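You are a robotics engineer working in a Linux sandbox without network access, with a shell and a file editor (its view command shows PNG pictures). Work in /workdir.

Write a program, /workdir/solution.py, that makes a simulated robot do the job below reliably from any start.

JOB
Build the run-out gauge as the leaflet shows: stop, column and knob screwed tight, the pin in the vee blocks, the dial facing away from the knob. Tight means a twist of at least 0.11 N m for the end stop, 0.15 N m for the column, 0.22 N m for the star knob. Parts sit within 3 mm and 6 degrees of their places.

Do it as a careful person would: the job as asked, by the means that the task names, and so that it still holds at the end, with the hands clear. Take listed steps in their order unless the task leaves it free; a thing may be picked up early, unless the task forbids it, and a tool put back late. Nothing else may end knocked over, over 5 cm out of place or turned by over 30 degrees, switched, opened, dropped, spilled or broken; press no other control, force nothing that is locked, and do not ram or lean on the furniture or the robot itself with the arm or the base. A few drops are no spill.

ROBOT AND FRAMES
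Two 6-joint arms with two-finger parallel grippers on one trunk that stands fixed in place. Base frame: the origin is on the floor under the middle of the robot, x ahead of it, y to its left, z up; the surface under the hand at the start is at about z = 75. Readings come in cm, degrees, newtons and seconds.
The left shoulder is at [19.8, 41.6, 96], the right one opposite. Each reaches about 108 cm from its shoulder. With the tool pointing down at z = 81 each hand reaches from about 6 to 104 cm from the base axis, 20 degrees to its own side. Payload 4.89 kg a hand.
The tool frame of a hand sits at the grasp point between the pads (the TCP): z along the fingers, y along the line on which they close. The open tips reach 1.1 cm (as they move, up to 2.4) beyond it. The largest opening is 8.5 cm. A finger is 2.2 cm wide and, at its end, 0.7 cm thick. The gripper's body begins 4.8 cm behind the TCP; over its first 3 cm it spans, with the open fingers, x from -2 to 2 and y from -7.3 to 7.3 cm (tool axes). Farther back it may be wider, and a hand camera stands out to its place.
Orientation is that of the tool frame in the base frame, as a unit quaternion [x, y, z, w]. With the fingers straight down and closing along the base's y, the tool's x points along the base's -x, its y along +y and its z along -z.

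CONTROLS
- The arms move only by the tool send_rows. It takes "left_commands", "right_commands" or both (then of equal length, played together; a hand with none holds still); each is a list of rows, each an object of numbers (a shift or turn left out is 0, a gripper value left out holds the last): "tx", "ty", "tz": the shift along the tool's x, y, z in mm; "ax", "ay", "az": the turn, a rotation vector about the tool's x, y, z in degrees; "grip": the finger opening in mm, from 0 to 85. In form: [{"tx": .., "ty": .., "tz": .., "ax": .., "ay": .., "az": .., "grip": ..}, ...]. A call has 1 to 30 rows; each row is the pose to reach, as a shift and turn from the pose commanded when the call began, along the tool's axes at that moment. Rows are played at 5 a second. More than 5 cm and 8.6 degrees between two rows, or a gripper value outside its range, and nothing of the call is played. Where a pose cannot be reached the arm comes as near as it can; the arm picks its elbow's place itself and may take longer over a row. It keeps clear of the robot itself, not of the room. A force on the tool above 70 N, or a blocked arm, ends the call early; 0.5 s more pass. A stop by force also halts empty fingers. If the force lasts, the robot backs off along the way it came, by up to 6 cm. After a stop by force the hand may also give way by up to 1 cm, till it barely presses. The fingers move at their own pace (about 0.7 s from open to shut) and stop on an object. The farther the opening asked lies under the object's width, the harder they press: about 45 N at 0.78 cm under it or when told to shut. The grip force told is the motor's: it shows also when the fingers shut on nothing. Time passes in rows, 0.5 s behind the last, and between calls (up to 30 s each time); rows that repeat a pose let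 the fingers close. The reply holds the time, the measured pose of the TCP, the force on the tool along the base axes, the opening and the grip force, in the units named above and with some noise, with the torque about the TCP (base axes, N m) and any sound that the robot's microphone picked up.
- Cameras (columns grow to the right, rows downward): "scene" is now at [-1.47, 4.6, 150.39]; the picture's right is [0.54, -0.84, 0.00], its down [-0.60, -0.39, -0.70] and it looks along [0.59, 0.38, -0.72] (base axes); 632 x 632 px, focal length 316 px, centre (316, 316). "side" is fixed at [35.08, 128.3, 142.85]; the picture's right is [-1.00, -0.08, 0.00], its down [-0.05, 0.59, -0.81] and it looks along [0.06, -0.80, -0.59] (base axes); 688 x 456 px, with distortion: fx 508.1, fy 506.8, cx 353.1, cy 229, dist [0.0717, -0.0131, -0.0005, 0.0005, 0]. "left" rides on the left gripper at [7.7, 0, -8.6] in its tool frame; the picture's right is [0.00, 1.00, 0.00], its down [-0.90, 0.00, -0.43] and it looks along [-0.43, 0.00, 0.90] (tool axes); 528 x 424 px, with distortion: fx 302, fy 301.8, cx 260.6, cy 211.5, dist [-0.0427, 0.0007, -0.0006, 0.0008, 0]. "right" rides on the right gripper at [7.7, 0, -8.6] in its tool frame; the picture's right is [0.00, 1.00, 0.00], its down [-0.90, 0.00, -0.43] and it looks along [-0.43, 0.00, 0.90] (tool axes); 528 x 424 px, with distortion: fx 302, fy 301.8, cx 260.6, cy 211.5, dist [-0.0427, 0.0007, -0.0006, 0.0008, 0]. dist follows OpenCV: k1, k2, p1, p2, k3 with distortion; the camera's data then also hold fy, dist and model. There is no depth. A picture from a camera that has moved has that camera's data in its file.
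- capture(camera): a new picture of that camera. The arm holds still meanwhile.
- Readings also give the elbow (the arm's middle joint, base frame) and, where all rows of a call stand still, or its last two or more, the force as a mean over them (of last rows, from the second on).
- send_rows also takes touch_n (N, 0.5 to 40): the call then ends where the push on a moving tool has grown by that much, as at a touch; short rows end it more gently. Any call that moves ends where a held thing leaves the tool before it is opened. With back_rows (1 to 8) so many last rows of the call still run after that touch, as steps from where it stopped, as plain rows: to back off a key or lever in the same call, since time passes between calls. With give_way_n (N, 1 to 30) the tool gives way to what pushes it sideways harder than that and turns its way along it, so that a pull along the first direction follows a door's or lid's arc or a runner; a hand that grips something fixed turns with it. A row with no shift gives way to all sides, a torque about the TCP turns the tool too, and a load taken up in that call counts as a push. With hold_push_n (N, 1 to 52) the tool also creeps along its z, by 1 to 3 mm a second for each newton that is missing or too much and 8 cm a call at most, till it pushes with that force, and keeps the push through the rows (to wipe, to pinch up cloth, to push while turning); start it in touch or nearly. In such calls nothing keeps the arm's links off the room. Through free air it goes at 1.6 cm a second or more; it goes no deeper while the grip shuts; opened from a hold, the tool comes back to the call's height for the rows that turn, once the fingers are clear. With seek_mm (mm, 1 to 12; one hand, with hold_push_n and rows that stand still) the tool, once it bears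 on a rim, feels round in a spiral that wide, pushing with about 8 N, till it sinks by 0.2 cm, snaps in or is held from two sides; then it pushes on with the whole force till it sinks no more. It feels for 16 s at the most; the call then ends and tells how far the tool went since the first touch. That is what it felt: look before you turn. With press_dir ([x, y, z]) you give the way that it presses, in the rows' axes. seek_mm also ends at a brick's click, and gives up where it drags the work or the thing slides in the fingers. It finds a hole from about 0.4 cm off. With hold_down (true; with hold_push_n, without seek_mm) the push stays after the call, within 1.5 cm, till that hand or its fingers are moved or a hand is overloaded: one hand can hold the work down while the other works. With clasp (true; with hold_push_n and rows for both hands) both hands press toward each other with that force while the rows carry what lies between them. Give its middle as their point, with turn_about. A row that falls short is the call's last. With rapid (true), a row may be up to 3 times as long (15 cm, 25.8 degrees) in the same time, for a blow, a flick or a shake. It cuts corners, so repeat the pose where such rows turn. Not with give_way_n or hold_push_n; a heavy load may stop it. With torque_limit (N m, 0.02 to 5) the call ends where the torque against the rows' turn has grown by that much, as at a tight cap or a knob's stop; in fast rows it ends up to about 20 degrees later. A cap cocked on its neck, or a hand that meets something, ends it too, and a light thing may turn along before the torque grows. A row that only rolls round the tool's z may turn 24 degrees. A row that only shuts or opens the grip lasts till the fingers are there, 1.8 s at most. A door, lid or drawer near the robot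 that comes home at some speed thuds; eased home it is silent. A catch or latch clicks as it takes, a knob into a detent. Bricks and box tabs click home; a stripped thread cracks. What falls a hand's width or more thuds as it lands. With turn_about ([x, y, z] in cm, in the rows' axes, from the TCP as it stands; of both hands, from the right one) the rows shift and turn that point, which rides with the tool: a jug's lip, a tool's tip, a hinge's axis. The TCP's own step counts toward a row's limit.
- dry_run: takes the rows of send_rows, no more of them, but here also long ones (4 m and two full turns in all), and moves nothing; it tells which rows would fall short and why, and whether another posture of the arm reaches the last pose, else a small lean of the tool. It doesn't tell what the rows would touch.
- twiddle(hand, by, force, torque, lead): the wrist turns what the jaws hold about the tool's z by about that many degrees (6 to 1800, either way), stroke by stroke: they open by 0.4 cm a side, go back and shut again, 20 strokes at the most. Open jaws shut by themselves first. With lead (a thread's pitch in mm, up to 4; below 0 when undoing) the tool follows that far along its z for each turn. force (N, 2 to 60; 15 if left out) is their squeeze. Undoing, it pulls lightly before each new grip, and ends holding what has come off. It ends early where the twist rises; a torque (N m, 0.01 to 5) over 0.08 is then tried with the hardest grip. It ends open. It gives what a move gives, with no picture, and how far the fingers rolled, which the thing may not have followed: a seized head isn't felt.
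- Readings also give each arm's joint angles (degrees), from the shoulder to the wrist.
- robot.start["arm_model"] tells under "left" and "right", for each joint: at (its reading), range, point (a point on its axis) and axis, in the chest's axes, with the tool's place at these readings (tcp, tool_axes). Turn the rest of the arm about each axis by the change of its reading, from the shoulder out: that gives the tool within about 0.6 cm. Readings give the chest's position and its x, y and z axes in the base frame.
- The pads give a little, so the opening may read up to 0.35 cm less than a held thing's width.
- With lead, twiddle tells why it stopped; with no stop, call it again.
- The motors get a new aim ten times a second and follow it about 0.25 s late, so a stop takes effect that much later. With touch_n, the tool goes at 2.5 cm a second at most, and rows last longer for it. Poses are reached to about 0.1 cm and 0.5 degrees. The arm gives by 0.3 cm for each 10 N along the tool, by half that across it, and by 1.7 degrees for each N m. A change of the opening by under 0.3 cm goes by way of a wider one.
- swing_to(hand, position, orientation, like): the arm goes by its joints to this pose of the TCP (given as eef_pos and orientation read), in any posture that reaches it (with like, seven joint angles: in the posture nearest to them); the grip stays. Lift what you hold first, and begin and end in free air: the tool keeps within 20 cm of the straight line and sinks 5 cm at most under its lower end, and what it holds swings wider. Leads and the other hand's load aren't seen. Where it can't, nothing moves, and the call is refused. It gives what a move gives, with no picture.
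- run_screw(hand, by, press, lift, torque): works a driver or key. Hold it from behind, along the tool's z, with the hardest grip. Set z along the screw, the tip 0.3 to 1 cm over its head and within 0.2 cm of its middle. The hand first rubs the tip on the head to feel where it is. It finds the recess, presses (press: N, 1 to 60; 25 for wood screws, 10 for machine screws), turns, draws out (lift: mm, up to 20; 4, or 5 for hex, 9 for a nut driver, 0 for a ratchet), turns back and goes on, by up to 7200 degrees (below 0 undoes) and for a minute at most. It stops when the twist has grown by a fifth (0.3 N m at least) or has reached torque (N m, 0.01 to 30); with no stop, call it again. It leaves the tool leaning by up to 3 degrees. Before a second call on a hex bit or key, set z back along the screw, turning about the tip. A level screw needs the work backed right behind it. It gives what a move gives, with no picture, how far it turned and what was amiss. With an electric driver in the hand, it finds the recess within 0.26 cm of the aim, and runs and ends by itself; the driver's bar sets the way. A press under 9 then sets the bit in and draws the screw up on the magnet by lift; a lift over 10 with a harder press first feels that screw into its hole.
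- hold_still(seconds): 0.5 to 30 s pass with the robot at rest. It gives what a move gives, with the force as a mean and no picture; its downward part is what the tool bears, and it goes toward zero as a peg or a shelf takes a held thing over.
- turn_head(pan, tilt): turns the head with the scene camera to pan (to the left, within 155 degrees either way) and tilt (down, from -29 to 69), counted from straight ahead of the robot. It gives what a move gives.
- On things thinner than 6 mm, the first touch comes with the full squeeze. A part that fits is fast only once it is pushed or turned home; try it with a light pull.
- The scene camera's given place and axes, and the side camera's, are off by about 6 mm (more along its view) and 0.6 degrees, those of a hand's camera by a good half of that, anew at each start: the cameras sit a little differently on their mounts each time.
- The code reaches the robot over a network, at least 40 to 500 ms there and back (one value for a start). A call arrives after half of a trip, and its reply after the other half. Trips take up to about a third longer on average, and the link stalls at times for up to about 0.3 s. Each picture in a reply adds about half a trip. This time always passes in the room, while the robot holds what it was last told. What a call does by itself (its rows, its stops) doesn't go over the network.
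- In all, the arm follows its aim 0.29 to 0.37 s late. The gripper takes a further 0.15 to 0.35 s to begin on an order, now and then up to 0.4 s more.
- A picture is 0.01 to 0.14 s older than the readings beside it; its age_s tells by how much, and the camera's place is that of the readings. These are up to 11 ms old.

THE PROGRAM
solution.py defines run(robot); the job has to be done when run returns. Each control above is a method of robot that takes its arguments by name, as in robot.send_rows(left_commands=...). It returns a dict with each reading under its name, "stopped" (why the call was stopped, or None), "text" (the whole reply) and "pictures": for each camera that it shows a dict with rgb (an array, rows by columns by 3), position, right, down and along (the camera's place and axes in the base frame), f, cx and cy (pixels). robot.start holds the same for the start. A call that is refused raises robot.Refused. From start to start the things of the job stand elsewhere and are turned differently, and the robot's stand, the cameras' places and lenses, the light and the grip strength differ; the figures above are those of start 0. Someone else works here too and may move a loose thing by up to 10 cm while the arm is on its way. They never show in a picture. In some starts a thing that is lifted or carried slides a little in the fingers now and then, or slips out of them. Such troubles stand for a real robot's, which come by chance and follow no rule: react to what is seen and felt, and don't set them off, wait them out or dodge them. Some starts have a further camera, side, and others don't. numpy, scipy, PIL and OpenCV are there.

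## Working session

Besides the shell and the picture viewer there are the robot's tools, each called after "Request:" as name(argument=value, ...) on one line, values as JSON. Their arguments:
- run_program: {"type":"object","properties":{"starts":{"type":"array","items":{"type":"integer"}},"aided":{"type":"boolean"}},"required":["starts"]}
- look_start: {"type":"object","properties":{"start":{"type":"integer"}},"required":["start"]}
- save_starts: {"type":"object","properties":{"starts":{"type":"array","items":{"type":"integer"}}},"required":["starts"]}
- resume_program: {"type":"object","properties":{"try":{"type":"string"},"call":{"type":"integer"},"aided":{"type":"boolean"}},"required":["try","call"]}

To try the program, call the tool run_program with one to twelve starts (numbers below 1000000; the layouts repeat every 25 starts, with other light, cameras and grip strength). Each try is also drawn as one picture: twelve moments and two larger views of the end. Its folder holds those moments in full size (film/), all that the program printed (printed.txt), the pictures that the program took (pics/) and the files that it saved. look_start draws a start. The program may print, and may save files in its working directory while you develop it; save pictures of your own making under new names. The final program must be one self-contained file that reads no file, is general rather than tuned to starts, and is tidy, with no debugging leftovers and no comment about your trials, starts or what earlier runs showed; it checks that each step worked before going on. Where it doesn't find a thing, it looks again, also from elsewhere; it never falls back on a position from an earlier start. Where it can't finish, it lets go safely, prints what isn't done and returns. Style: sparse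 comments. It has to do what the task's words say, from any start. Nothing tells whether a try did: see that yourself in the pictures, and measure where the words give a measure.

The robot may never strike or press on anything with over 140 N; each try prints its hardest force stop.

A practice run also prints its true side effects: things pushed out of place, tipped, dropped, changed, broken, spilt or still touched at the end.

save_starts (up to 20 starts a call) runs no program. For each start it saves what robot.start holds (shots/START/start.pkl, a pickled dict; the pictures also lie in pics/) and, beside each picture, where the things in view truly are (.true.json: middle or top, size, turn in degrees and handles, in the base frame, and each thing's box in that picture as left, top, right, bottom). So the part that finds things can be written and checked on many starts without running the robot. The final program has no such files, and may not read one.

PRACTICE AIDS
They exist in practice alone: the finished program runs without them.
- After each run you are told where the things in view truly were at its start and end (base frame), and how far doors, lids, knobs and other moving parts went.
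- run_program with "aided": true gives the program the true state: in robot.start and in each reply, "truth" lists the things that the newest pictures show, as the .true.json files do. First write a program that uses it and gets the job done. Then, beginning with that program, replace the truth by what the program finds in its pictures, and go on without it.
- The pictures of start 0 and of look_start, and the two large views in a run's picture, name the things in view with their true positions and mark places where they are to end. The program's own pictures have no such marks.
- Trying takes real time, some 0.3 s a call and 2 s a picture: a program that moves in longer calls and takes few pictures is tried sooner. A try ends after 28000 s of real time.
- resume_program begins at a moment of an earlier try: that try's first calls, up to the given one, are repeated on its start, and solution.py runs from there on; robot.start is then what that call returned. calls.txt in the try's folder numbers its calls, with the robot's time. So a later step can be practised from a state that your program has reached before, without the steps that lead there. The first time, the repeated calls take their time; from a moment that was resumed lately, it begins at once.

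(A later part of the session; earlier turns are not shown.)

```bash
cd /workdir && cat src/p7*.py
```

```text
# ---------------------------------------------------------------- choosing grasps

Plan = namedtuple('Plan', 'hand grip pick target')
SLACKEN, STAND_OFF = 1.0, 7.0


def grasps(part, grips):
    """Each way to take a part where it lies, as (cost, grip, tool pose)."""
    for grip in grips:
        point = apply(part.pose, grip.point)
        depth = min(grip.depth, point[2] - min(part.shape.lowest(part.pose), point[2] - .4) - .12)
        for axis, tilt in product(grip.axes @ part.pose[:3, :3].T, (0, -15, 15, -30, 30, -45, 45, -60, 60)):
            if abs(axis[2]) < .2:
                z = rot(axis, tilt) @ unit(axis * axis[2] - Z)
                x = np.cross(axis, z)
                # A leaning finger goes in corner first.
                inset = depth / (abs(x[2]) + abs(z[2]))
                aside = np.sign(x[2]) * (1.1 - inset) * (tilt != 0)
                T = frame(point + aside * x + (inset - tip_reach(grip.width)) * z, np.c_[x, axis, z])
                yield grip.cost + 1.5 * (tilt != 0) + 1.5 * (x[2] < -.1), grip, T


def pinches(part):
    """Grips across any stretch of a part, or of its top alone, where the sides don't taper: good enough to drag it."""
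    for turn, (layer, depth, cost) in product(range(0, 180, 15), ((np.inf, .6, 0), (.15, 1.1, 2), (.15, .6, 4))):
        to_part = inv(part.pose) @ spin(turn)
        cloud = apply(inv(to_part), part.shape.cloud)
        cloud = cloud[cloud[:, 2] > cloud[:, 2].max() - layer]
        for x in np.linspace(cloud[:, 0].min() + .4, cloud[:, 0].max() - .4, 5):
            halves = [cloud[abs(cloud[:, 0] - x - side) < .55] for side in (-.55, .55)]
            if all(map(len, halves)):
                stretch, taper = np.vstack(halves), np.ptp([np.ptp(half[:, 1]) for half in halves])
                (_, y, z), width = (stretch.min(0) + stretch.max(0)) / 2, np.ptp(stretch[:, 1])
                if width < 5.5 and taper < .8:
                    yield Grip(apply(to_part, [x, y, z]), np.outer([1, -1], to_part[:3, 1]), width, depth, cost + 2 * width + 5 * taper)


def stand_off(part, tool):
    """Where the hand looks from, with its fingertips over the part's top."""
    top = apply(part.pose, part.shape.corners)[:, 2].max()
    return raised(backed(tool, STAND_OFF), max(0, top + 4.5 - backed(tool, STAND_OFF)[2, 3]))


def stands_at(hand, pose):
    return distance(hand.pose, pose) < 1.5 and turn_between(hand.pose, pose) < 20


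def bother(hand, part, pick):
    """The cost of getting a hand ready for a grasp."""
    return (2 * hand.parked + 2 * (not hand.calibrated) + 3 * (not stands_at(hand, stand_off(part, pick)))
            + turn_between(hand.pose, pick) / 100)


def crowding(room, least=.05):
    return np.inf if room < least else 3 * max(0, 1 - room) ** 2 + 30 * max(0, .05 - room)


class Planner(Finder):
    def seats(self, part):
        seat = self.seat_of(part)
        return [(turn_between(S, np.eye(4)) / 90 if part.shape is DIAL else 0, seat @ S) for S in part.turns]

    def free_table(self):
        spots = self.table_spots(2.5, 8)
        return spots[spots[:, 2] == TABLE]

    def stopovers(self, part, rests):
        """Free places on the table, within easy reach of the hand that works on the base, as (cost, pose)."""
        spots = self.free_table()
        spots = spots[self.patch.find_simplex(spots[:, :2]) >= 0]
        builder = min(self.hands, key=lambda hand: abs(level_gap(self.base.pose[:3, 3], hand.root) - 55))
        room = cKDTree(self.cloud(part)[:, :2]).query(spots[:, :2])[0] - part.shape.radius
        costs = (4 * ramp(room, 7, 2) + ramp(abs(level_gap(spots, builder.root) - 58), 12, 42) * 12
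                 + level_gap(spots, part.pose[:3, 3]) / 25 + np.where(room < 1.5, np.inf, 0))
        chosen = []
        for k in costs.argsort():
            if len(chosen) < 6 and np.isfinite(costs[k]) and all(level_gap(spots[k], spots[j]) > 6 for j in chosen):
                chosen.append(k)
        rolls = [rest @ spin(a) for rest in rests for a in range(0, 360 if abs(rest[2, 2]) < .5 else 1, part.period or 15)]
        up, options = part.seat[2, :3], []
        for k, T in product(chosen, [spin(a) @ rest for rest in rolls for a in range(0, 360, 30)]):
            # A lying part is stood up most easily with its top pointing a little past the shoulder.
            askew = abs(angle_between(unit((builder.root - spots[k]) * [1, 1, 0]), T[:3, :3] @ up) - 55)
            tried = any(level_gap(P[:3, 3], spots[k]) < 9 and (P[:3, :3] @ up) @ (T[:3, :3] @ up) > .8 for P in part.dead_ends)
            options.append((costs[k] + askew / 12 + 8 * tried, shifted(T, spots[k] - apply(T, part.shape.centre) * [1, 1, 0])))
        return options

    def plan(self, part, grips, targets, entry):
        """The handiest way to take a part to one of the (cost, pose) targets, or None."""
        others, own = self.cloud(part), apply(part.pose, part.shape.cloud)
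        everything = np.r_[others, own]
        options = []
        for hand, (cost, grip, pick) in product(self.hands, list(grasps(part, grips))):
            if np.isfinite(cost := cost + hand.strain(pick)):
                options.append((cost + bother(hand, part, pick), hand, grip, pick))
        best, plan = np.inf, None
        for cost, hand, grip, pick in sorted(options, key=lambda o: o[0]):
            if cost > best:
                break
            opening, start = grip.opening, stand_off(part, pick)
            cost += crowding(min(clearance(hand.side, T, opening, others) for T in straight(start, pick, 2.5) + [start]))
            if cost >= best or gripper(opening).gap_to(apply(inv(pick), own)) < .1:
                continue
            grasp = inv(pick) @ part.pose
            extra, target = self.placing(hand, pick, grip, grasp, targets, entry, others, best - cost)
            if cost + extra < best and (stands_at(hand, start) or self.way(hand, start, opening)):
                best, plan = cost + extra, Plan(hand, grip, pick, target)
        return plan

    def placing(self, hand, pick, grip, grasp, targets, entry, cloud, budget=np.inf):
        """The cost and pose of the best target for a part held this way."""
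        roll, options = joints(hand.side, pick)[5], []
        # A part that lies upside down is let go on its side from a little higher up, or the fingers would not fit.
        play = .7 if (pick @ grasp)[2, 2] < -.9 and not entry else .3
        tools = np.reshape([target for _, target in targets], (-1, 4, 4)) @ inv(grasp)
        lowest = (tools[:, 2, :3] @ gripper(grip.width + SLACKEN).corners.T + tools[:, 2, 3:]).min(1, initial=np.inf)
        for k in np.flatnonzero((tools[:, 2, 2] < -.45) & (abs(tools[:, 2, 1]) < (.6 if entry else .1)) & (lowest + play > TABLE)):
            (cost, target), tool = targets[k], tools[k]
            if np.isfinite(cost := cost + hand.strain(tool)):
                options.append((cost + abs(joints(hand.side, tool)[5] - roll) / 200, target, tool))
        best = np.inf, None
        for cost, target, tool in sorted(options, key=lambda o: o[0]):
            if cost > min(best[0], budget):
                break
            poses = raised(tool, play), raised(tool, entry + 2.5), backed(tool, STAND_OFF / 2), backed(tool, STAND_OFF)
            cost += crowding(min(clearance(hand.side, T, grip.width + SLACKEN, cloud) for T in poses))
            if cost < best[0]:
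                best = cost, target
        return best

    def choose(self, part):
        """A plan, and whether it ends at the seat; if not, it ends where the part is easier to take."""
        plan = not part.leans() and self.plan(part, part.grips, self.seats(part), part.entry)
        if plan:
            return plan, True
        part.dead_ends.append(part.pose)
        grips = [part.foot] if part.foot and part.pose[2, 2] < -.9 else []
        for rest in part.rests:
            plan = self.plan(part, grips + part.grips, self.stopovers(part, [rest]), 0)
            if plan:
                return plan, False
        raise OutOfReach('it cannot be reached')

    def plan_stroke(self, part, picks, strokes):
        """The handiest of these grasps and (cost, motions) strokes for moving a part without lifting it."""
        others, own, options = self.cloud(part), apply(part.pose, part.shape.cloud), []
        for hand, (cost, grip, pick) in product(self.hands, picks):
            if np.isinf(hand.strain(pick)) or gripper(grip.opening).gap_to(apply(inv(pick), own)) < .1:
                continue
            room = min(clearance(hand.side, T, grip.opening, others) for T in (stand_off(part, pick), backed(pick, 2.5), pick))
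            cost += bother(hand, part, pick) + crowding(room, -.25)
            for extra, moves in strokes if np.isfinite(cost) else ():
                poses = [move @ pick for move in moves]
                extra += max(hand.strain(T) for T in poses)
                if np.isfinite(extra) and (abs(np.diff([joints(hand.side, T)[5] for T in poses])) < 90).all():
                    options.append((cost + extra, Plan(hand, grip, pick, moves[-1] @ part.pose), moves))
        best, chosen = np.inf, None
        for cost, (hand, grip, pick, target), moves in sorted(options, key=lambda o: o[0]):
            if cost > best:
                break
            poses, start = [move @ pick for move in moves] + [stand_off(part, moves[-1] @ pick)], stand_off(part, pick)
            cost += crowding(min(clearance(hand.side, T, grip.opening, others) for T in poses), -.25)
            if cost < best and (stands_at(hand, start) or self.way(hand, start, grip.opening)):
                best, chosen = cost, (Plan(hand, grip, pick, target), moves)
        if chosen is None:
            raise Trouble('there is no room to work on it')
        return chosen

    def plan_drag(self, part):
        """A plan to drag a part toward where it is easier to take."""
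        centre = apply(part.pose, part.shape.centre)
        cloud, table, pulls = self.cloud(part), self.free_table(), []
        goal = min(self.stopovers(part, part.rests[:1]), key=lambda s: s[0], default=(0, self.base.pose))[1][:3, 3]
        for way in circle(1, 0, n=12):
            moves = [frame(k * way) for k in range(0, 9, 2)]
            rooms = [part.shape.gap_to(apply(inv(move @ part.pose), cloud)) for move in moves]
            if min(rooms) > min(rooms[0], .6) - .2 and level_gap(table, centre + 8 * way).min() < 3:
                pulls.append((level_gap(centre + 8 * way, goal) / 2 - min(rooms[-1], 3), moves))
        return self.plan_stroke(part, grasps(part, pinches(part)), pulls)


# ---------------------------------------------------------------- building

class Fitter(Planner):
    def build(self):
        self.survey()
        for _ in range(len(self.parts) + 8):
            part = next((part for part in self.parts if not part.fitted), None)
            # The arm closes the way to all that lies under it.
            if (part is None or part.shape is ARM) and not self.review():
                continue
            if part is None:
                return
            self.fit_part(part)

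    def review(self):
        """Looks at the gauge from all sides. A part that is not as it should be counts as not fitted."""
        centre = apply(self.base.pose, [0, -1, 6])
        hand = next(hand for hand in self.hands_for(centre) if hand.calibrated)
        views = [self.look_at(hand, centre, 24, yaw=heading(centre - hand.root) + turn, elevation=45, lean=8, of=self.base)
                 for turn in (-90, -30, 30, 90)]
        views = [view for view in views if view]
        self.move_base(refine(self.sights(views, self.base), BASE, self.base.pose))
        faulty = []
        for part in self.parts:
            if part.fitted and exposure(self.sights(views, part), part.shape, part.pose) > .4:
                pose = self.confirm(part, views, SEEN / 2)
                if pose is not None and part.shape in (ARM, DIAL):
                    part.pose = pose
                if pose is None and not self.captive(part):
                    part.last_seen = part.pose[:3, 3]
                if part.last_seen is not None or (part.shape is DIAL and self.dial_error(part)[2] > 1.3):
                    faulty.append(part)
        for part in faulty:
            print(f'The {part.name} needs another go.')
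            part.fitted = False
        return not faulty

    def captive(self, part):
        """Whether a part is clamped under the tightened knob."""
        knob = self.part('star knob')
        return knob.fitted and level_gap(part.seat[:3, 3], knob.seat[:3, 3]) < 1.5

    def fit_part(self, part):
        for _ in range(12):
            try:
                if (part.pose is None or part.last_seen is not None) and not self.recover(part):
                    break
                if not self.on_seat(part):
                    self.bring(part)
                if self.on_seat(part):
                    self.finish(part)
                    part.fitted = True
                    print(f'The {part.name} is in place.')
                    return
            except Trouble as trouble:
                print(f'With the {part.name}: {trouble}.')
                self.let_go()
                if part.pose is not None and not self.on_seat(part):
                    part.last_seen = part.pose[:3, 3]
        else:
            raise Trouble(f'the {part.name} could not be fitted')
        raise Trouble(f'the {part.name} could not be found')

    def on_seat(self, part):
        """Whether a part is in its place, but for being screwed down or turned."""
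        seat, centre = self.seat_of(part), part.shape.centre
        offset = apply(part.pose, centre) - apply(seat, centre)
        tolerance = 16 if part.shape in (PIN, DIAL) else 10 if len(part.turns) > 2 else 4
        return (norm(offset[:2]) < (.9 if part.mate else .3) and abs(offset[2]) < .3 + (part.thread.start if part.thread else 0)
                and min(turn_between(part.pose, seat @ S) for S in part.turns) < tolerance)

    def bring(self, part):
        try:
            plan, to_seat = self.pick(part)
        except OutOfReach:
            return self.ease_out(part)
        hand = plan.hand
        if not to_seat:
            return self.set_down(hand, plan.target)
        self.insert(hand, inv(self.seat_of(part)) @ plan.target)
        part.pose = self.settled(part, hand.pose @ hand.grasp)
        if not (part.thread and self.on_axis(hand, part)):
            self.release(hand, part.pose)

    def settled(self, part, pose):
        """How a part that has gone into its place at this pose comes to rest."""
        seat = self.seat_of(part)
        rest = min((seat @ S for S in part.turns), key=lambda T: turn_between(T, pose))
        return raised(rest, part.thread.start if part.thread else 0)

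    def approach(self, part, choose):
        """Brings a hand over a part and looks at it, till the plan holds for what is seen."""
        seen = False
        for _ in range(6):
            plan, *rest = choose(part)
            hand, start = plan.hand, stand_off(part, plan.pick)
            if not hand.calibrated:
                self.calibrate(hand)
            if seen and stands_at(hand, start):
                hand.follow(straight(hand.pose, start, 1.5), plan.grip.opening)
                return plan, *rest
            self.go(hand, start, plan.grip.opening)
            views = [self.look(hand)]
            if self.on_seat(part):
                pose = self.confirm(part, views)
                seen, part.pose = pose is not None, part.pose if pose is None else pose
            elif exposure(self.sights(views, part), part.shape, part.pose) < .6 and self.by_leaflet(part.pose[:3, 3]):
                seen = True
            else:
                seen = self.recognise(part, views, least=max(SEEN, (.75 if seen else 1) * part.least))
            if not seen:
                self.miss(part, 'it is no longer where it was')
        raise Trouble('no grasp could be settled on')

    def miss(self, part, reason):
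        part.last_seen = apply(part.pose, part.shape.centre)
        part.empty_spots.append(part.last_seen)
        raise Trouble(reason)

    def reach(self, part, plan):
        hand = plan.hand
        if hand.line(backed(plan.pick, .5), .5, touch_n=8):
            hand.line(stand_off(part, plan.pick))
            raise Trouble('the fingers met something')
        hand.settle(plan.pick, .06)

    def take(self, part, plan):
        hand = plan.hand
        self.reach(part, plan)
        hand.set_opening(0)
        if not hand.holds(plan.grip):
            empty = hand.gap < .3
            hand.set_opening(plan.grip.opening + .6)
            hand.line(stand_off(part, plan.pick))
            if empty:
                self.miss(part, 'the fingers shut on nothing')
            raise Trouble('the grasp failed')
        grasp = inv(hand.pose) @ part.pose
        hand.part, hand.grip, hand.grasp = part, plan.grip, shifted(grasp, -apply(grasp, plan.grip.point) * Y)

    def pick(self, part):
        plan, to_seat = self.approach(part, self.choose)
        self.take(part, plan)
        cloud, start = self.cloud(part), plan.hand.pose
        lifts = [raised(start, h) for h in np.arange(2, 9, .5) if in_range(joints(plan.hand.side, raised(start, h)))]
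        clear = [T for T in lifts if part.shape.gap_to(apply(inv(T @ plan.hand.grasp), cloud)) > 1.5]
        stopped = plan.hand.line((clear or lifts[-1:] or [backed(start, 4)])[0], .6)
        if stopped:
            raise Trouble(stopped)
        return plan, to_seat

    def check_load(self, hand, view):
        """Measures how the part sits in the fingers now: it may have sagged, and the round dial may have rolled."""
        part, tool = hand.part, view.tool
        if not hand.holds(hand.grip):
            raise Trouble('it is no longer held right')
        sights, point, down = self.sights([view], part), hand.grip.point, -tool[2, :3]

        def score(grasp):
            return rate(sights, part.shape, part.tint, tool @ grasp)[0]

        def fitted(start):
            def slid(x):
                return about(apply(start, point), nudge([x[0], 0, x[1], 0, x[2], 0])) @ start

            return slid(fit(lambda x: [(*sights[0], part.shape, tool @ slid(x))], [.04, .1, 1], (5, 3, 2, 2)))

        def adopt(grasps, gain):
            best = max(grasps, key=lambda G: score(G) - .05 * distance(G, hand.grasp))
            if score(best) > score(hand.grasp) + gain:
                hand.grasp = best

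        if part.shape is DIAL and hand.grip.width > 4:
            adopt([hand.grasp @ about(point, spin(a)) for a in range(360)], .03)
        slips = [sag * down for sag in (0, .3, .6, 1)] + [aside * np.cross(down, Y) for aside in (-.5, -.25, .25, .5)]
        adopt([fitted(shifted(hand.grasp, slip * [1, 0, 1])) for slip in slips], .12)

    def check_base(self, hand, view):
        """Whether the base is still where it was; if not, it is found anew."""
        sights = self.sights([view], self.base)
        if exposure(sights, BASE, self.base.pose) < .3:
            return True
        pose = refine(sights, BASE, self.base.pose, sigma=(.3, .3, 2))
        score, new_score = (rate(sights, BASE, 'green', T, least_seen=.05)[0] for T in (self.base.pose, pose))
        if new_score > score + .08 and (view.pose[2, 2] < -.7 or distance(pose, self.base.pose) > .5):
            self.move_base(pose)
        if max(score, new_score) > SEEN:
            return True
        centre = self.base.pose[:3, 3]
        views = [self.look_at(hand, centre, 32, yaw=heading(centre - hand.root) + turn, lean=14, of=self.base)
                 for turn in (35, -35)]
        if not self.follow_base([view for view in views if view], 12):
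            raise Trouble('the base was not found again')
        return False

    def check_mate(self, mate, view):
        """Measures the part that is to take the held one, since the arm can swivel."""
        sights = self.sights([view], mate)
        poses = refine(sights, mate.shape, mate.pose, sigma=(.05, .05, 1)), sharpen(sights, mate.shape, mate.tint, mate.pose, .6, 0)
        near, far = (rate(sights, mate.shape, mate.tint, T, least_seen=.15)[0] for T in poses)
        mate.pose = poses[1] if far > max(near + .1, LIKELY) else poses[0]

    def insert(self, hand, turn):
        """Takes the held part over its place, checks what may have shifted and lowers it in."""
        part = hand.part
        rest, allowed = (part.thread.start, .3) if part.thread else (0, .7 if part.shape is PIN else .45)

        def goal():
            return raised(self.seat_of(part) @ turn @ inv(hand.grasp), rest)

        for _ in range(3):
            self.go(hand, raised(goal(), part.entry - rest + 2.3))
            view = self.look(hand)
            self.check_load(hand, view)
            if not self.check_base(hand, view):
                continue
            if part.mate:
                self.check_mate(part.mate[0], view)
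            if part.shape is PIN:
                self.butt(hand, raised(goal(), part.entry + .4))
            else:
                hand.settle(raised(goal(), part.entry - rest + .4))
            short = self.feel_in(hand, goal()[2, 3], .2 if part.thread else allowed)
            if -.45 < short < allowed:
                return
            stopped = hand.line(raised(hand.pose, part.entry - rest - short + 1), .4)
            if stopped:
                raise Trouble(stopped)
        raise Trouble('it would not go in')

    def butt(self, hand, pose):
        """Brings the held pin down clear of the end stop and slides it up to that."""
        away = self.base.pose[:3, 0]
        hand.settle(shifted(pose, .35 * away))
        hand.line(shifted(pose, -.35 * away), .04, touch_n=3.5)
        hand.follow([shifted(hand.pose, .08 * away)] * 2)

    def feel_in(self, hand, height, near):
        """Lowers the held part, feeling for the way in where it catches. Returns how far the tool stays over the height."""
        part, push = hand.part, dict(hold_push_n=8, press_dir=(-hand.pose[2, :3]).tolist())
        for _ in range(4):
            self.lower(hand, height - 1.3)
            # Feeling round inside the arm would swivel it, so a plain push comes first there.
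            if part.mate and hand.pose[2, 3] - height > near:
                hand.send([{}] * 12, **push)
            before = hand.pose[2, 3] - height
            if before < near:
                return before
            hand.send([{}] * 3, seek_mm=2 if part.mate and before < part.entry - .6 else 4, **push)
            short = hand.pose[2, 3] - height
            if short < .2 or short > before - .15:
                break
        return short

    def lower(self, hand, height):
        """Goes straight down till something bears, or to this height."""
        hand.line(raised(hand.pose, min(height - hand.pose[2, 3], 0)), .13, touch_n=3.5)
        if not hand.holds(hand.grip):
            raise Trouble('it is no longer held right')

    def set_down(self, hand, target):
        self.go(hand, raised(target @ inv(hand.grasp), 2))
        self.check_load(hand, self.look(hand))
        hand.settle(raised(target @ inv(hand.grasp), .6), .1)
        self.lower(hand, (target @ inv(hand.grasp))[2, 3] - 1.3)
        self.release(hand, target)

    def release(self, hand, target):
        """Opens the fingers, backs off and looks whether the part has stayed."""
        part = hand.part
        part.pose = shifted(target, (hand.pose @ hand.grasp - target)[:3, 3] * [1, 1, 0])
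        hand.set_opening(hand.grip.width + SLACKEN)
        hand.part = None
        self.withdraw(hand, part)

    def withdraw(self, hand, part):
        hand.follow(straight(hand.pose, backed(hand.pose, 2), .5) + straight(backed(hand.pose, 2), stand_off(part, hand.pose), 1.5))
        views = [self.look(hand)]
        if not (self.confirm(part, views) is not None if self.on_seat(part) else self.recognise(part, views, .5)):
            part.last_seen = part.pose[:3, 3]
            raise Trouble('it did not stay where it was put')

    def finish(self, part):
        if part.thread:
            self.screw(part)
        if part.shape is DIAL:
            self.face_dial(part)

    def on_axis(self, hand, part):
        return (angle_between(hand.pose[:3, 2], -Z) < 1.5
                and level_gap(hand.pose[:3, 3], self.seat_of(part)[:3, 3]) < .15)

    def screw(self, part):
        """Turns a part down till the wrist feels the twist. A weak grip slips first, so the last goes ask less."""
        hand = next((hand for hand in self.hands if hand.part is part), None) or self.grip_from_above(part)
        thread, seat = part.thread, self.seat_of(part)
        hand.part, part.pose = None, raised(seat, thread.start / 2)
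        goes = int(thread.start * 10 / thread.lead / 2.9) + 1
        for torque in [thread.aim] * goes + [1.25 * thread.needed] * 2:
            stopped = self.rig.call('twiddle', hand=hand.side, by=1800, lead=thread.lead, torque=torque)['stopped']
            if stopped:
                break
        tight = 'rose to the torque' in (stopped or '')
        part.pose = seat if tight else part.pose
        hand.set_opening(hand.grip.opening)
        self.withdraw(hand, part)
        if not tight:
            raise Trouble(stopped or 'it did not get tight')

    def grip_from_above(self, part):
        def upright(part):
            part.pose = shifted(part.pose, (self.seat_of(part) - part.pose)[:3, 3] * [1, 1, 0])
            picks = [(cost, grip, pick) for cost, grip, pick in grasps(part, part.grips[:1]) if pick[2, 2] < -.99]
            return self.plan_stroke(part, picks, [(0, [np.eye(4)])])

        plan = self.approach(part, upright)[0]
        self.take(part, plan)
        return plan.hand

    def ease_out(self, part):
        """Drags a part that lies too far off or hemmed in into the open."""
        plan, moves = self.approach(part, self.plan_drag)
        hand = plan.hand
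        self.reach(part, plan)
        hand.set_opening(0)
        hand.line(moves[-1] @ hand.pose, .4, touch_n=12)
        hand.set_opening(plan.grip.opening + 1)
        hand.line(stand_off(part, hand.pose))
        part.pose, part.last_seen = plan.target, plan.target[:3, 3]

    def dial_error(self, dial):
        """The turn and the shift that would put the dial right, and how large they are against what is let pass."""
        seat = self.base.pose @ dial.seat
        turn = wrap(heading(seat[:3, 2]) - heading(dial.pose[:3, 2]))
        shift = (apply(seat, DIAL.centre) - apply(dial.pose, DIAL.centre)) * [1, 1, 0]
        return turn, shift, max(abs(turn) / 2.5, norm(shift) / .14)

    def face_dial(self, dial):
        """Turns the dial in its bush, held by its face and back, till it faces away from the knob over the pin."""
        def turning(dial):
            (turn, shift, _), stem = self.dial_error(dial), apply(dial.pose, DIAL.centre)
            strokes = [(2 / share, [shifted(about(stem, spin(k * turn)), k * shift) for k in np.linspace(0, share, 9)])
                       for share in (1, .5, .25)]
            return self.plan_stroke(dial, grasps(dial, dial.grips[2:]), strokes)

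        for _ in range(6):
            if self.dial_error(dial)[2] < 1:
                bush = dial.mate[0]
                for part in (bush, bush.mate[0]):
                    part.pose = self.base.pose @ part.seat
                return
            plan, moves = self.approach(dial, turning)
            self.take(dial, plan)
            hand = plan.hand
            poses = [move @ hand.pose for move in moves]
            stopped = hand.follow(paced(poses, 1, 4))
            if stopped:
                raise Trouble(stopped)
            hand.settle(shifted(poses[-1], (plan.target - poses[-1] @ hand.grasp)[:3, 3] * [1, 1, 0]), .05)
            self.release(hand, plan.target)
        raise Trouble('it does not face away from the knob')

    def let_go(self):
        """Leaves both hands empty, setting down what they still hold."""
        for hand in self.hands:
            part = hand.part
            if part and hand.gap > .35:
                try:
                    part.pose = hand.pose @ hand.grasp
                    _, target = self.placing(hand, hand.pose, hand.grip, hand.grasp, self.stopovers(part, part.rests), 0, self.cloud(part))
                    if target is not None:
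                        self.set_down(hand, target)
                except Trouble as trouble:
                    print(f'Setting down the {part.name}: {trouble}.')
            if hand.part:
                if hand.gap > .3:
                    hand.line(raised(hand.pose, TABLE - hand.pose[2, 3]), .2, touch_n=4)
                    hand.set_opening(hand.gap + SLACKEN)
                hand.part, part.pose, part.last_seen = None, None, hand.pose[:3, 3]
                hand.line(backed(hand.pose, STAND_OFF))
            if not hand.parked:
                self.way_home(hand)


def run(robot):
    fitter = Fitter(robot)
    for step in (fitter.build, fitter.let_go, fitter.park_both):
        try:
            step()
        except Trouble as trouble:
            print(f'Stopped: {trouble}.')
    left = [part.name for part in fitter.parts if not part.fitted]
    print('Not done: ' + ', '.join(left) if left else 'The gauge is built.')
```

```bash
cd /workdir && cat src/p6*.py; cat src/p3*.py
```

```text
# ---------------------------------------------------------------- finding things

SURVEY = (-30, -39), (0, -41), (28, -39), (28, -16), (0, -20), (-32, -16)
ROUND_THE_BASE = ((0, 0, 65, 38), (-4, 0, 65, 20), (3, -80, 65, 20), (-4, -150, 65, 20), (0, -50, 45, 20),
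                  (-2, 0, 80, 20), (0, 50, 45, 20), (3, 90, 65, 20), (-4, 140, 65, 20), (0, 90, 65, 32))


def best_of(found):
    return max(found, key=lambda f: f[0], default=(0, None))


class Finder(Bench):
    def __init__(self, robot):
        super().__init__(robot)
        self.patch = None

    def survey(self):
        """Finds the leaflet, the base, the holder and as many parts as a first round of views shows."""
        for hand in self.hands:
            hand.line(raised(hand.pose, PARKED[2, 3] - hand.pose[2, 3]), 4)
            self.drive(hand, self.way(hand, drawn_in(hand.side, hand.pose)) or [[hand.pose] * 2])
            self.park(hand)
        self.find_leaflet()
        L = self.leaflet.pose
        hand = self.hands_for(apply(L, [0, -30, 0]))[0]
        views = [self.look_at(hand, apply(L, [x, y, 0]), 38, yaw=heading(L[:3, 1]) - x / 2 * (y > -30), lean=8)
                 for x, y in SURVEY]
        views = [view for view in views if view]
        self.recognise(self.leaflet, views, 8)
        self.find_edges(views)
        if not self.hunt(self.base, views):
            raise Trouble('the base was not found')
        all_views = self.calibrate(hand, views)
        self.recognise(self.leaflet, views, 2)
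        self.find_holder(all_views)
        self.find_parts(all_views)
        for part in self.parts:
            if part.pose is None:
                self.hunt(part, views)
        self.patch = Delaunay([thing.pose[:2, 3] for thing in self.known()])

    def find_leaflet(self):
        pan, tilt = self.rig.now['head pan, tilt']
        for turn in (0, 25, -25, 50, -50):
            if turn:
                self.rig.call('turn_head', pan=pan + turn, tilt=tilt)
            views = [View(self.rig.picture('scene'))]
            sights, rest = self.sights(views), self.leaflet.rests[0]
            spots = promising(sights, LEAFLET, 'print', rest, disc((62, 15), 70, 1.2))
            poses = [T for _, T in search(sights, LEAFLET, 'print', self.leaflet.headings(rest), spots, 1.2)]
            poses += [refine(sights, LEAFLET, T, (6, 4, 3, 2), (3, 3, 10, 1.5)) for T in poses]
            score, pose = best_of((rate(sights, LEAFLET, 'print', T)[0], T) for T in poses)
            if score > LIKELY:
                self.leaflet.pose = raised(pose, TABLE - pose[2, 3])
                return self.find_edges(views)
        raise Trouble('the leaflet was not found')

    def find_edges(self, views):
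        """The table's front and right edges as (normal, offset); one that doesn't show is taken to be far out."""
        L, sights = self.leaflet.pose, self.sights(views)
        for name, middle, outward in (('front', (0, -38, 0), -L[:3, 1]), ('right', (24, -17, 0), L[:3, 0])):
            unseen = self.edges.get(name, (outward, apply(L, middle) @ outward + 24))
            self.edges[name] = table_edge(sights, apply(L, middle), outward, np.arange(0, 36, .3)) or unseen

    def calibrate(self, hand, earlier=()):
        """Finds how a hand's camera sits on its mount, and the base's exact pose, from views round the base."""
        B = self.base.pose
        views = [self.look_at(hand, apply(B, [0, y, DECK]), dist, yaw=heading(B[:3, 3] - hand.root) + turn,
                              elevation=elevation, of=self.base) for y, turn, elevation, dist in ROUND_THE_BASE]
        views = [view for view in (*earlier, *views) if view]
        sights = self.sights(views, self.base)

        def scene(x):
            for view in views:
                view.remount(hand.mount @ nudge(x[4:]))
            return [(view, depths, BASE, B @ slide(*x[:4])) for view, depths in sights]

        x = fit(scene, [1, 1, 3, 1, .4, .4, .4, .5, .5, .5], (12, 8, 6, 4, 3, 2, 2))
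        if len(views) < 3 or rate(sights, BASE, 'green', scene(x)[0][3])[0] < LIKELY:
            raise Trouble(f'the {hand.side} camera could not be checked against the base')
        hand.mount, hand.calibrated = hand.mount @ nudge(x[4:]), True
        self.move_base(B @ slide(*x[:4]))
        return views

    def move_base(self, pose):
        for part in self.parts:
            if part.fitted:
                part.pose = pose @ inv(self.base.pose) @ part.pose
        self.base.pose = pose

    def follow_base(self, views, radius):
        """Corrects the base's pose if the views clearly show it elsewhere; false if they don't show it at all."""
        old_score = rate(self.sights(views, self.base), BASE, 'green', self.base.pose, least_seen=.15)[0]
        score, pose = self.nearby(self.base, views, radius)
        if score > max(old_score + .08, SEEN):
            self.move_base(pose)
        return max(score, old_score) > SEEN

    def find_holder(self, views=()):
        """The rod stands in the holder and the washer lies on its rib, which tells its ends apart."""
        views = self.hunt(self.holder, views)
        if not views:
            raise Trouble('the parts holder was not found')
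        parts = [part for part in self.loose() if part.home is not None]

        def evidence(H):
            self.holder.pose = H
            sights = self.sights(views)
            poses = [sharpen(sights, part.shape, part.tint, H @ part.home, .4, 0) for part in parts]
            return np.array([rate(sights, part.shape, part.tint, T)[0] for part, T in zip(parts, poses)])

        ends = self.holder.pose, refine(self.sights(views, self.holder), HOLDER, self.holder.pose @ spin(180))
        for part, score in zip(parts, evidence(max(ends, key=lambda H: evidence(H).sum()))):
            if score > SEEN or (part.pose is None and part.last_seen is None):
                part.pose, part.last_seen = self.holder.pose @ part.home, None

    def find_parts(self, views):
        """Each spot goes to the kind of part that explains it best."""
        spots, sights, found = self.table_spots(.5), self.sights(views), []
        spots = spots[(spots[:, 2] == TABLE) & ~self.by_leaflet(spots)]
        for part in {part.name: part for part in self.parts if part.pose is None}.values():
            near = promising(sights, part.shape, part.tint, part.rests[0], spots)
            found += [(*f, part.name) for f in search(sights, part.shape, part.tint, part.headings(part.rests[0]), near, .5)]
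        for score, pose, name in sorted(found, key=lambda f: -f[0] * (.55 if f[2] == 'setting pin' else 1)):
            part = next((part for part in self.parts if part.name == name and part.pose is None), None)
            if part and score > LIKELY and not self.clashes(part, pose):
                part.pose = pose

    def by_leaflet(self, points, half_width=22):
        return (abs(apply(inv(self.leaflet.pose), points)[..., :2]) < [half_width, 10.5]).all(-1)

    def clashes(self, thing, pose, *without):
        """The things that would be in the way of one at this pose."""
        def overlap(other):
            T = inv(raised(pose, .3)) @ other.pose
            return -min(thing.shape.gap_to(apply(T, other.shape.cloud)), other.shape.gap_to(apply(inv(T), thing.shape.cloud)))

        return [other for other in self.known(thing, *without) if overlap(other) > .2]

    def table_spots(self, step, margin=1.5):
        """Grid points on the table, lifted onto the base, the holder or the leaflet's foot where those lie."""
        spots = apply(self.leaflet.pose, np.mgrid[-58:60:step, -60:14:step, 0:1].reshape(3, -1).T)
        spots = spots[~self.by_leaflet(spots, 13.5)]
        for normal, offset in self.edges.values():
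            spots = spots[spots @ normal < offset - margin]
        for thing, size, height in ((self.leaflet, (21, 9.5), .3), (self.base, (7.5, 8.5), DECK), (self.holder, (8.5, 2.8), 4.6)):
            if thing.pose is not None:
                spots[(abs(apply(inv(thing.pose), spots)[:, :2]) < size).all(1), 2] += height
        return spots

    def sweep(self, thing, views, spots, step, rests):
        """Likely poses, as (score, pose), for a thing that rests on one of the spots."""
        sights, found = self.sights(views, thing), []
        for rest in rests:
            near = promising(sights, thing.shape, thing.tint, rest, spots)
            found += search(sights, thing.shape, thing.tint, thing.headings(rest), near, step, keep=4)
        if thing in self.parts and thing.last_seen is not None and best_of(self.credible(thing, found))[0] < SURE:
            found += self.leaning(thing, sights, found)
        return self.credible(thing, found)

    def credible(self, thing, found):
        return [(score * self.credit(thing, T), T) for score, T in found if not self.clashes(thing, T, *self.loose())]

    def leaning(self, part, sights, found):
        """Poses in which a fallen part leans on something, worked out from the best poses that have it lie flat."""
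        cloud = self.cloud(part)

        def room(T):
            return part.shape.gap_to(apply(inv(T), cloud))

        seeds = [T for score, T in sorted(found, key=lambda f: -f[0]) if score > .1 and room(T) < 1.5][:4]
        return [(.8 * score, T) for seed in seeds for support in {TABLE, round(part.shape.lowest(seed), 1)}
                for score, T in propped(sights, part.shape, part.tint, seed, support) if room(T) < .6]

    def credit(self, thing, pose):
        """A find counts for less among the edges of the leaflet or the base's rim, and where a closer look has shown nothing."""
        centre = apply(pose, thing.shape.centre)
        doubts = self.by_leaflet(centre) + sum(level_gap(centre, spot) < 1.5 for spot in thing.empty_spots)
        if thing.tint == 'steel' and centre[2] > TABLE + DECK:
            doubts += 2 * (-1.2 < max(abs(apply(inv(self.base.pose), centre)[:2]) - [7.5, 8.5]) < .5)
        return .75 ** doubts

    def nearby(self, thing, views, radius, rest=None):
        """The best score and pose, in any heading, close to where a thing is thought to be."""
        step, rests = max(.25, radius / 12), thing.headings(raised(thing.pose, -TABLE) if rest is None else rest)
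        rests = [T for T in rests if turn_between(T, thing.pose) < thing.sway]
        spots, sights = disc(apply(thing.pose, thing.shape.centre), radius, step), self.sights(views, thing)
        barred = {t for t in self.known() if t is self.base or t.name == thing.name} - set(self.clashes(thing, thing.pose))
        pose = refine(sights, thing.shape, thing.pose)
        found = [(rate(sights, thing.shape, thing.tint, pose)[0], pose)] + search(sights, thing.shape, thing.tint, rests, spots, step, 4)
        pose = best_of((score * (1 + exposure(sights, thing.shape, T)), T) for score, T in found
                       if barred.isdisjoint(self.clashes(thing, T)))[1]
        return (0 if pose is None else rate(sights, thing.shape, thing.tint, pose, least_seen=.15)[0]), pose

    def recognise(self, thing, views, radius=1.2, least=None):
        """Corrects a thing's pose; false if it is not there."""
        score, pose = self.nearby(thing, views, radius)
        if thing in self.parts and score < (SURE if thing.pose[2, 2] > .9 or thing.shape is PIN else 1):
            support = thing.shape.lowest(thing.pose) - TABLE
            rests = [raised(rest, support - thing.shape.lowest(rest)) for rest in thing.rests]
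            other = best_of(self.nearby(thing, views, radius + thing.shape.radius * (score < SURE), rest) for rest in rests)
            score, pose = other if other[0] > max(score + .08, 1.5 * LIKELY) else (score, pose)
        if score < (least or thing.least):
            return False
        thing.pose = self.endways(thing, pose, views, thing.pose[:3, 2])
        return True

    def confirm(self, part, views, least=SEEN):
        """The exact pose of a part that is thought to be on its seat, or None if it is not there."""
        sights, centre = self.sights(views, part), apply(part.pose, part.shape.centre)
        poses = [about(centre, spin(a)) @ part.pose for a in (range(-30, 31, 6) if part.period in (60, 360) else [0])]
        pose = max(poses, key=lambda T: rate(sights, part.shape, part.tint, T, slack=.15)[0])
        poses = [refine(sights, part.shape, pose, sigma=(.1, .1, 5))]
        if part.mate:
            poses += [sharpen(sights, part.shape, part.tint, T, .5, 12) for T in (part.pose, pose)]
        score, pose = best_of((rate(sights, part.shape, part.tint, T, least_seen=.15)[0], T) for T in poses)
        if score < (LIKELY if part.shape is DIAL else least):
            return None
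        return self.endways(part, pose, views, pose[:3, 2]) if part.shape is DIAL else pose

    def endways(self, thing, pose, views, direction):
        """The pose of a lying cylinder or a vee block, pointing this way unless its notch shows at the other end."""
        if thing.shape is VEE:
            reverse = pose @ about(VEE.centre, spin(180, Y))
            return reverse if sum(view.contrast(VEE, reverse, pose) for view in views) > 2 else pose
        if thing.notch is None or abs(pose[2, 2]) > .5 or (thing.shape is DIAL and pose[2, 1] < .9):
            return pose
        reverse = about(apply(pose, thing.shape.centre), spin(180)) @ pose
        kept, other = sorted((pose, reverse), key=lambda T: -T[:3, 2] @ direction)
        radius = thing.shape.corners[:, 0].max()
        marks = np.array([[view.roughness(T, radius, thing.notch.height) for T in (kept, other)] for view in views])
        here, there = marks[np.isfinite(marks).all(1)].sum(0)
        return other if there > 1.5 * here + thing.notch.faint else kept

    def hunt(self, thing, views=()):
        """Looks for a thing in these views and in new ones. Returns the closer views that confirmed it, if any."""
        rests = thing.rests[:1] if thing.last_seen is None else thing.rests
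        origin = apply(self.leaflet.pose, [0, -22, 0]) if thing.last_seen is None else thing.last_seen
        if thing.last_seen is not None and (closer := self.inspect(thing, origin, rests)):
            return closer
        step = 1 if thing.shape.radius > 8 else .5
        spots = self.table_spots(step)
        for view in chain(views, self.roam(origin, views)):
            for _ in range(3):
                score, pose = best_of(self.sweep(thing, [view], spots, step, rests))
                if score < SEEN:
                    break
                centre = apply(pose, thing.shape.centre)
                if closer := self.inspect(thing, centre, rests):
                    return closer
                spots = spots[level_gap(spots, centre) > 3]
        return None

    def recover(self, part):
        """Looks for a part that is not where it was thought to be."""
        if part.home is not None and (part.last_seen is None or level_gap(part.last_seen, self.holder.pose[:3, 3]) < 10):
            self.holder.last_seen = self.holder.pose[:3, 3]
            self.find_holder()
            if part.last_seen is None:
                return True
        if self.hunt(part):
            return True
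        doubted, part.empty_spots = part.empty_spots, []
        return bool(doubted and self.hunt(part))

    def inspect(self, thing, point, rests):
        """Looks at a point from two sides; if the thing is thereabouts, notes its pose and returns the views."""
        large = thing.shape.radius > 8
        step = 1 if large else .35
        spots = self.table_spots(step)
        point = spots[level_gap(spots, point).argmin()] + Z
        if self.near_seat(thing, point):
            point[2] = (point[2] + apply(self.seat_of(thing), thing.shape.centre)[2]) / 2
        views = [self.look_anyhow(point, 30 if large else 22, turn, lean=3, of=thing) for turn in (40, -40)]
        views = [view for view in views if view]
        if not large and level_gap(point, self.base.pose[:3, 3]) < 11:
            self.follow_base(views, 4)
            spots = self.table_spots(step)
        found = self.sweep(thing, views, spots[level_gap(spots, point) < 11.5], step, rests)
        if self.near_seat(thing, point):
            found.append(self.over_seat(thing, views))
        for score, pose in sorted(found, key=lambda f: -f[0]):
            if score < max(LIKELY, .8 * thing.least):
                break
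            rivals = [part for part in self.clashes(thing, pose) if part in self.loose()]
            if not any(part.name == thing.name or self.nearby(part, views, 1)[0] > score for part in rivals):
                for part in rivals:
                    part.pose, part.last_seen = None, part.pose[:3, 3]
                thing.pose, thing.last_seen = self.endways(thing, pose, views, pose[:3, 2]), None
                return views
        return None

    def near_seat(self, thing, point):
        return thing in self.parts and level_gap(point, self.seat_of(thing)[:3, 3]) < 4

    def over_seat(self, part, views):
        """The best score and pose for a part that is in its place or caught above it."""
        sights, found = self.sights(views, part), []
        aside = disc((0, 0), .55 if part.mate else 0, .17) * [1, 1, 0]
        lifts = (np.outer(np.arange(0, part.entry + .1, .1), Z)[:, None] + aside).reshape(-1, 3)
        for T in [self.seat_of(part) @ S for S in part.turns[:24 if part.period else 1]]:
            scores = rate(sights, part.shape, part.tint, T, lifts, .12)
            found.append((scores.max(), shifted(T, lifts[scores.argmax()])))
        pose = refine(sights, part.shape, best_of(found)[1], sigma=(.1, .1, 5))
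        return .8 * rate(sights, part.shape, part.tint, pose)[0], pose

    def roam(self, origin, views):
        """New views, outward from a point: of what has not been shown yet, from changing sides, and then of all again."""
        spots = self.table_spots(2, 3)
        spots = spots[cKDTree(self.cloud()).query(spots + 1.5 * Z)[0] > 1.1]
        unseen = ~np.any([np.zeros(len(spots), bool)] + [self.covers(view, spots) for view in views], axis=0)
        for turn in (0, 70, -70, 35):
            left = unseen | (turn == 35)
            for _ in range(14):
                if not left.any():
                    break
                crowd = cKDTree(spots[left]).query_ball_point(spots[left], 8, return_length=True)
                target = spots[left][(level_gap(spots[left], origin) - crowd / 3).argmin()]
                left &= level_gap(spots, target) > 7
                view = self.look_anyhow(target, 30, turn, lean=6)
                if view:
                    hidden = ~self.covers(view, spots)
                    left, unseen = left & hidden, unseen & hidden
                    yield view

    def covers(self, view, spots):
        """Which spots a view shows large enough, with room round them."""
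        depths = view.depths(self.known())
        shown = [view.shows(spots + Z + 1.3 * way, depths) for way in (X, Y, -X, -Y)]
        return (np.sum(shown, axis=0) > 2) & (norm(spots - view.eye, axis=1) < 50)

    def look_anyhow(self, target, dist, turn, **wishes):
        for hand in self.hands_for(target):
            view = self.look_at(hand, target, dist, yaw=heading(target - hand.root) + turn, **wishes)
            if view:
                return view
        return None


# ---------------------------------------------------------------- the things on the table

DECK = 2.5


def lying_cylinder(r, y0, y1, z, bevel=0.0):
    return cylinder(r, y0, y1, bevel)[:, [0, 2, 1]] + z * Z


def bores(height, *holes):
    return [(circle(r, z, 0, y), n) for r, y in holes for z, n in ((height, Z), (0, -Z))]


def ring(outer, inner, height):
    return Shape([cylinder(outer, 0, height)], bores(height, (inner, 0)))


def vee_block():
    half = np.array([(x, y, z) for x in (-.5, .5) for y, z in ((0, 0), (1.8, 0), (1.8, 4.2), (.8, 4.2), (0, 3.4))])
    return Shape([half, half * [1, -1, 1], box(-.5, .5, -1.7, 1.7, 0, 3.4)])


def star_knob():
    lobes = np.r_[cylinder(.5, 1.5, 2.7, .1, 0, 1.35, 12), cylinder(.5, 1.5, 2.7, .1, 0, -1.35, 12),
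                  box(-1.05, 1.05, -.01, .01, 1.55, 2.65)]
    return Shape([lobes @ rot(Z, a) for a in (0, 60, 120)] + [cylinder(.85, 0, 1.6)], [(circle(.45, 0), -Z)])


def base_plate():
    rims = [oblong(0, 0, 14.4 + .6 * np.cos(a), 16.4 + .6 * np.cos(a), z + way * .3 * np.sin(a))
            for a in np.radians([0, 30, 60, 90]) for z, way in ((DECK - .3, 1), (.6, -1))]
    marks = circle(.71, DECK, 0, 6), oblong(1.7, -4.8, 1.26, 3.86, DECK), oblong(-1.7, -4.8, 1.26, 3.86, DECK)
    shape = Shape([np.vstack(rims)], [(loop, Z) for loop in marks], pitch=.15)
    crisp = (shape.points[:, 2] > 2) & ~(abs(shape.points[:, :2]) > [6.9, 7.9]).all(1)
    shape.weights *= np.where(shape.marked, 1, np.where(crisp, .7, .05))
    return shape


def dial_indicator():
    stem = [lying_cylinder(r, y0, y1, .8) for r, y0, y1 in ((.6, -2.4, -2), (.42, -4.7, -2), (.2, -6.2, -4.6), (.3, 2, 2.9))]
    body = cylinder(2.05, 0, 1.25)
    shape = Shape([body, cylinder(2.2, 1.2, 1.6)] + stem, [(circle(2.03, 1.63), Z)], painted=[body])
    shape.weights *= np.where(norm(shape.points[:, :2], axis=1) > 2.25, 1.5, np.where(shape.marked, .8, .4))
    shape.centre, shape.radius = .8 * Z, 6.3
    return shape


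def leaflet_stand():
    board = np.array([(x, y + t, z) for x in (-21, 21) for y, z in ((-9.65, 0), (3.85, 26.5)) for t in (0, .4)])
    foot = box(-21, 21, -9.4, 9.65, 0, .3)
    gussets = np.array([(x, y, z) for x in (-12.8, 12.8) for y, z in ((-9.2, .2), (8.7, .2), (2.4, 22.5))])
    shape = Shape([board, foot, gussets], pitch=.8, painted=[board, foot])
    rims = [np.linspace((x, y - 9.45, 0), (x, y + 4.05, 26.5), 70) for x in (-21.4, 21.4) for y in (-.6, .6)]
    shape.cloud = np.vstack([shape.cloud, *rims])
    return shape


BASE = base_plate()
HOLDER = Shape([box(-8.5, 8.5, -2.8, 2.8, 0, 4.6), box(-1.3, -.1, -2.2, 2.2, 4.5, 5.2)],
               [(circle(.72, 4.6, -5.5), Z), (circle(.5, 4.6, 5), Z)], pitch=.3)
LEAFLET = leaflet_stand()
STOP = Shape([cylinder(1, 0, 4.2, .1)], [(circle(.35, 0), -Z), (circle(.96, 4.17), Z)])
COLUMN = Shape([cylinder(1.386, 0, 3.15, n=6) @ rot(Z, 30), cylinder(.6, 3, 6.6, .08, n=16), cylinder(.38, 6.5, 8.3, .08, n=12)],
               [(circle(.61, 3.15), Z), (circle(.33, 8.3), Z)])
ROD = Shape([cylinder(.6, 0, 8.5, .1, n=20)], [(circle(.55, 8.47), Z)], painted=[cylinder(.6, 8.3, 8.5)])
VEE = vee_block()
PIN = Shape([cylinder(.6, -2.4, 2.4, .05)])
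THICK, THIN, WASHER = ring(1.24, .7, 1.4), ring(1.24, .7, 1.0), ring(1.28, .48, .4)
ARM = Shape([box(-1.5, 1.5, -7, 7, 0, 1.2)], bores(1.2, (.7, 5.4), (.66, 1.1), (.76, -5.4)))
KNOB = star_knob()
BUSH = Shape([cylinder(1.1, 1.2, 2), cylinder(.69, 0, 1.3, .08, n=20)], bores(2, (.52, 0)))
DIAL = dial_indicator()

Thread = namedtuple('Thread', 'lead start needed aim')
Notch = namedtuple('Notch', 'height faint', defaults=[0])
SURE, LIKELY, SEEN = .42, .22, .15


class Grip(namedtuple('Grip', 'point axes width depth cost', defaults=[0])):
    """The fingers close on the point along one of the axes, with their tips up to depth beyond it."""

    @property
    def opening(self):
        return self.width + 1.4


class Thing:
    """downs are the sides that it can rest on; it looks alike when turned by period about its z (0: round).

    A plain cylinder's ends are told apart by a notch at a height along it. least is the lowest score to trust,
    and sway how far the thing may turn once it has been found.
    """

    def __init__(self, name, shape, tint, period=360, downs=(-Z,), notch=None, least=SEEN, sway=360):
        self.name, self.shape, self.tint = name, shape, tint
        self.period, self.notch, self.least, self.sway = period, notch, least, sway
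        turns = [spin(180, X) if down[2] > 0 else frame(R=aligning(down, -Z)) for down in downs]
        self.rests = [raised(T, -shape.lowest(T)) if T[2, 2] < .9 else T for T in turns]
        self.pose = self.last_seen = None
        self.empty_spots = []

    def headings(self, rest):
        """A pose in each heading that looks different."""
        period = self.period if abs(rest[2, 2]) > .9 else 360
        return [spin(a) @ rest for a in np.arange(0, period or 1, np.clip(40 / self.shape.radius, 7, 20))]


class Part(Thing):
    """seat is its pose on the base, entry how far over that it can first touch, and turns are as good as none.

    mate is the part and the hole that take it, home its pose in the parts holder, and foot a grip to turn it over by.
    """

    def __init__(self, name, shape, tint, seat, entry, grips, turns, thread=None, mate=None, home=None, foot=None, **looks):
        super().__init__(name, shape, tint, **looks)
        self.seat, self.entry, self.grips, self.turns = seat, entry, grips, turns
        self.thread, self.mate, self.home, self.foot = thread, mate, home, foot
        self.fitted, self.dead_ends = False, []

    def leans(self):
        return all(abs(angle_between(self.pose[:3, 2], Z) - angle_between(T[:3, 2], Z)) > 5
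                   for T in self.rests + [self.seat @ S for S in self.turns])


def kit():
    """The parts in the leaflet's order."""
    def grip(z, width, depth, axes=circle(1, 0), cost=0, y=0):
        return Grip(np.array([0, y, z]), np.array(axes), width, depth, cost)

    def at(x, y, z):
        return frame((x, y, z))

    def slanting(angle):
        return (*any_side, rot(-Y, angle) @ -X)

    spins, still = [spin(a) for a in range(0, 360, 15)], [np.eye(4)]
    flat, tall, any_side = dict(period=0), dict(period=0, downs=(-Z, -X)), (-Z, -X, Z)
    stop = Part('end stop', STOP, 'yellow', at(-3.45, -4.8, DECK), 1.1, [grip(3.1, 2, .9)], spins,
                Thread(1.0, .4, .11, .18), foot=grip(1.1, 2, .9), period=0, downs=any_side, notch=Notch(1.3))
    column = Part('column', COLUMN, 'steel', at(0, 1.7, DECK), 1.2,
                  [grip(2.5, 2.4, .9, circle(1, 0, n=6)), grip(5.2, 1.2, .6, cost=4)], spins,
                  Thread(1.25, .5, .15, .4), period=60, downs=(-Z, -X))
    rod = Part('guide rod', ROD, 'steel', at(0, 6, 1.3), 1.2, [grip(7.4, 1.2, .9), grip(1.1, 1.2, .9, cost=1)],
               spins + [about(ROD.centre, spin(180, X)) @ S for S in spins], home=at(-5.5, 0, .4), **tall)
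    vees = [Part('vee block', VEE, 'black', at(x, -4.8, 1.3), 1.2,
                 [grip(3.4, 3.6, .9, (Y, -Y)), grip(2.9, 1, .7, (X, -X), 2)], spins[::12], period=180, downs=(-Z, -X, -Y, Z))
            for x in (-1.7, 1.7)]
    pin = Part('setting pin', PIN, 'steel', frame((0, -4.8, 5.55), aligning(-X, -Z)), .6, [grip(0, 1.2, .35, (Y, -Y))],
               spins, period=0, downs=(-X,), notch=Notch(-1.45), least=.3)
    thick = Part('thick spacer', THICK, 'blue', at(0, 1.7, 5.6), 5.2, [grip(.7, 2.48, .5)], spins, **tall)
    thin = Part('thin spacer', THIN, 'red', at(0, 1.7, 7), 3.8, [grip(.5, 2.48, .35)], spins, **tall)
    arm = Part('gauge arm', ARM, 'yellow', at(0, .6, 8), 2.8,
               [grip(.6, 3, .42, (X, -X), abs(y) * .6, y) for y in (0, -3, 3, -5.5, 5.5)], still, least=SURE)
    washer = Part('washer', WASHER, 'steel', at(0, 1.7, 9.2), 1.6, [grip(.25, 2.56, .25)], spins,
                  home=at(-.7, 0, 5.2), **flat)
    knob = Part('star knob', KNOB, 'black', at(0, 1.7, 9.6), 1.2, [grip(2.1, 3.65, .9)], spins,
                Thread(1.25, .75, .22, .35), foot=grip(.6, 1.7, .7), period=60, downs=slanting(28))
    bush = Part('stem bush', BUSH, 'yellow', at(0, -4.8, 8), 1.2, [grip(1.65, 2.2, .38)], spins,
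                mate=(arm, -5.4 * Y), foot=grip(.5, 1.38, .55), period=0, downs=slanting(20))
    askew = [axis for axis in circle(1, 0) if .1 < abs(axis[1]) < .8]
    on_rim = [unit(np.array([side, -.34, -.14])) for side in (1, -1)]
    dial = Part('dial indicator', DIAL, 'steel', frame((0, -4, 12.4), rot(X, 90)), 3.8,
                [grip(.8, 4.4, .65, (X, -X)), grip(.8, 4.4, .65, askew, 6), grip(.8, 1.6, .9, (Z, -Z), y=1)],
                [about(DIAL.centre, spin(a, Y)) for a in range(0, 360, 15)], mate=(bush, 0 * Y),
                downs=(-Z, Z, *on_rim), notch=Notch(1.2, .03), least=LIKELY)
    return [stop, column, rod, *vees, pin, thick, thin, arm, washer, knob, bush, dial]
```

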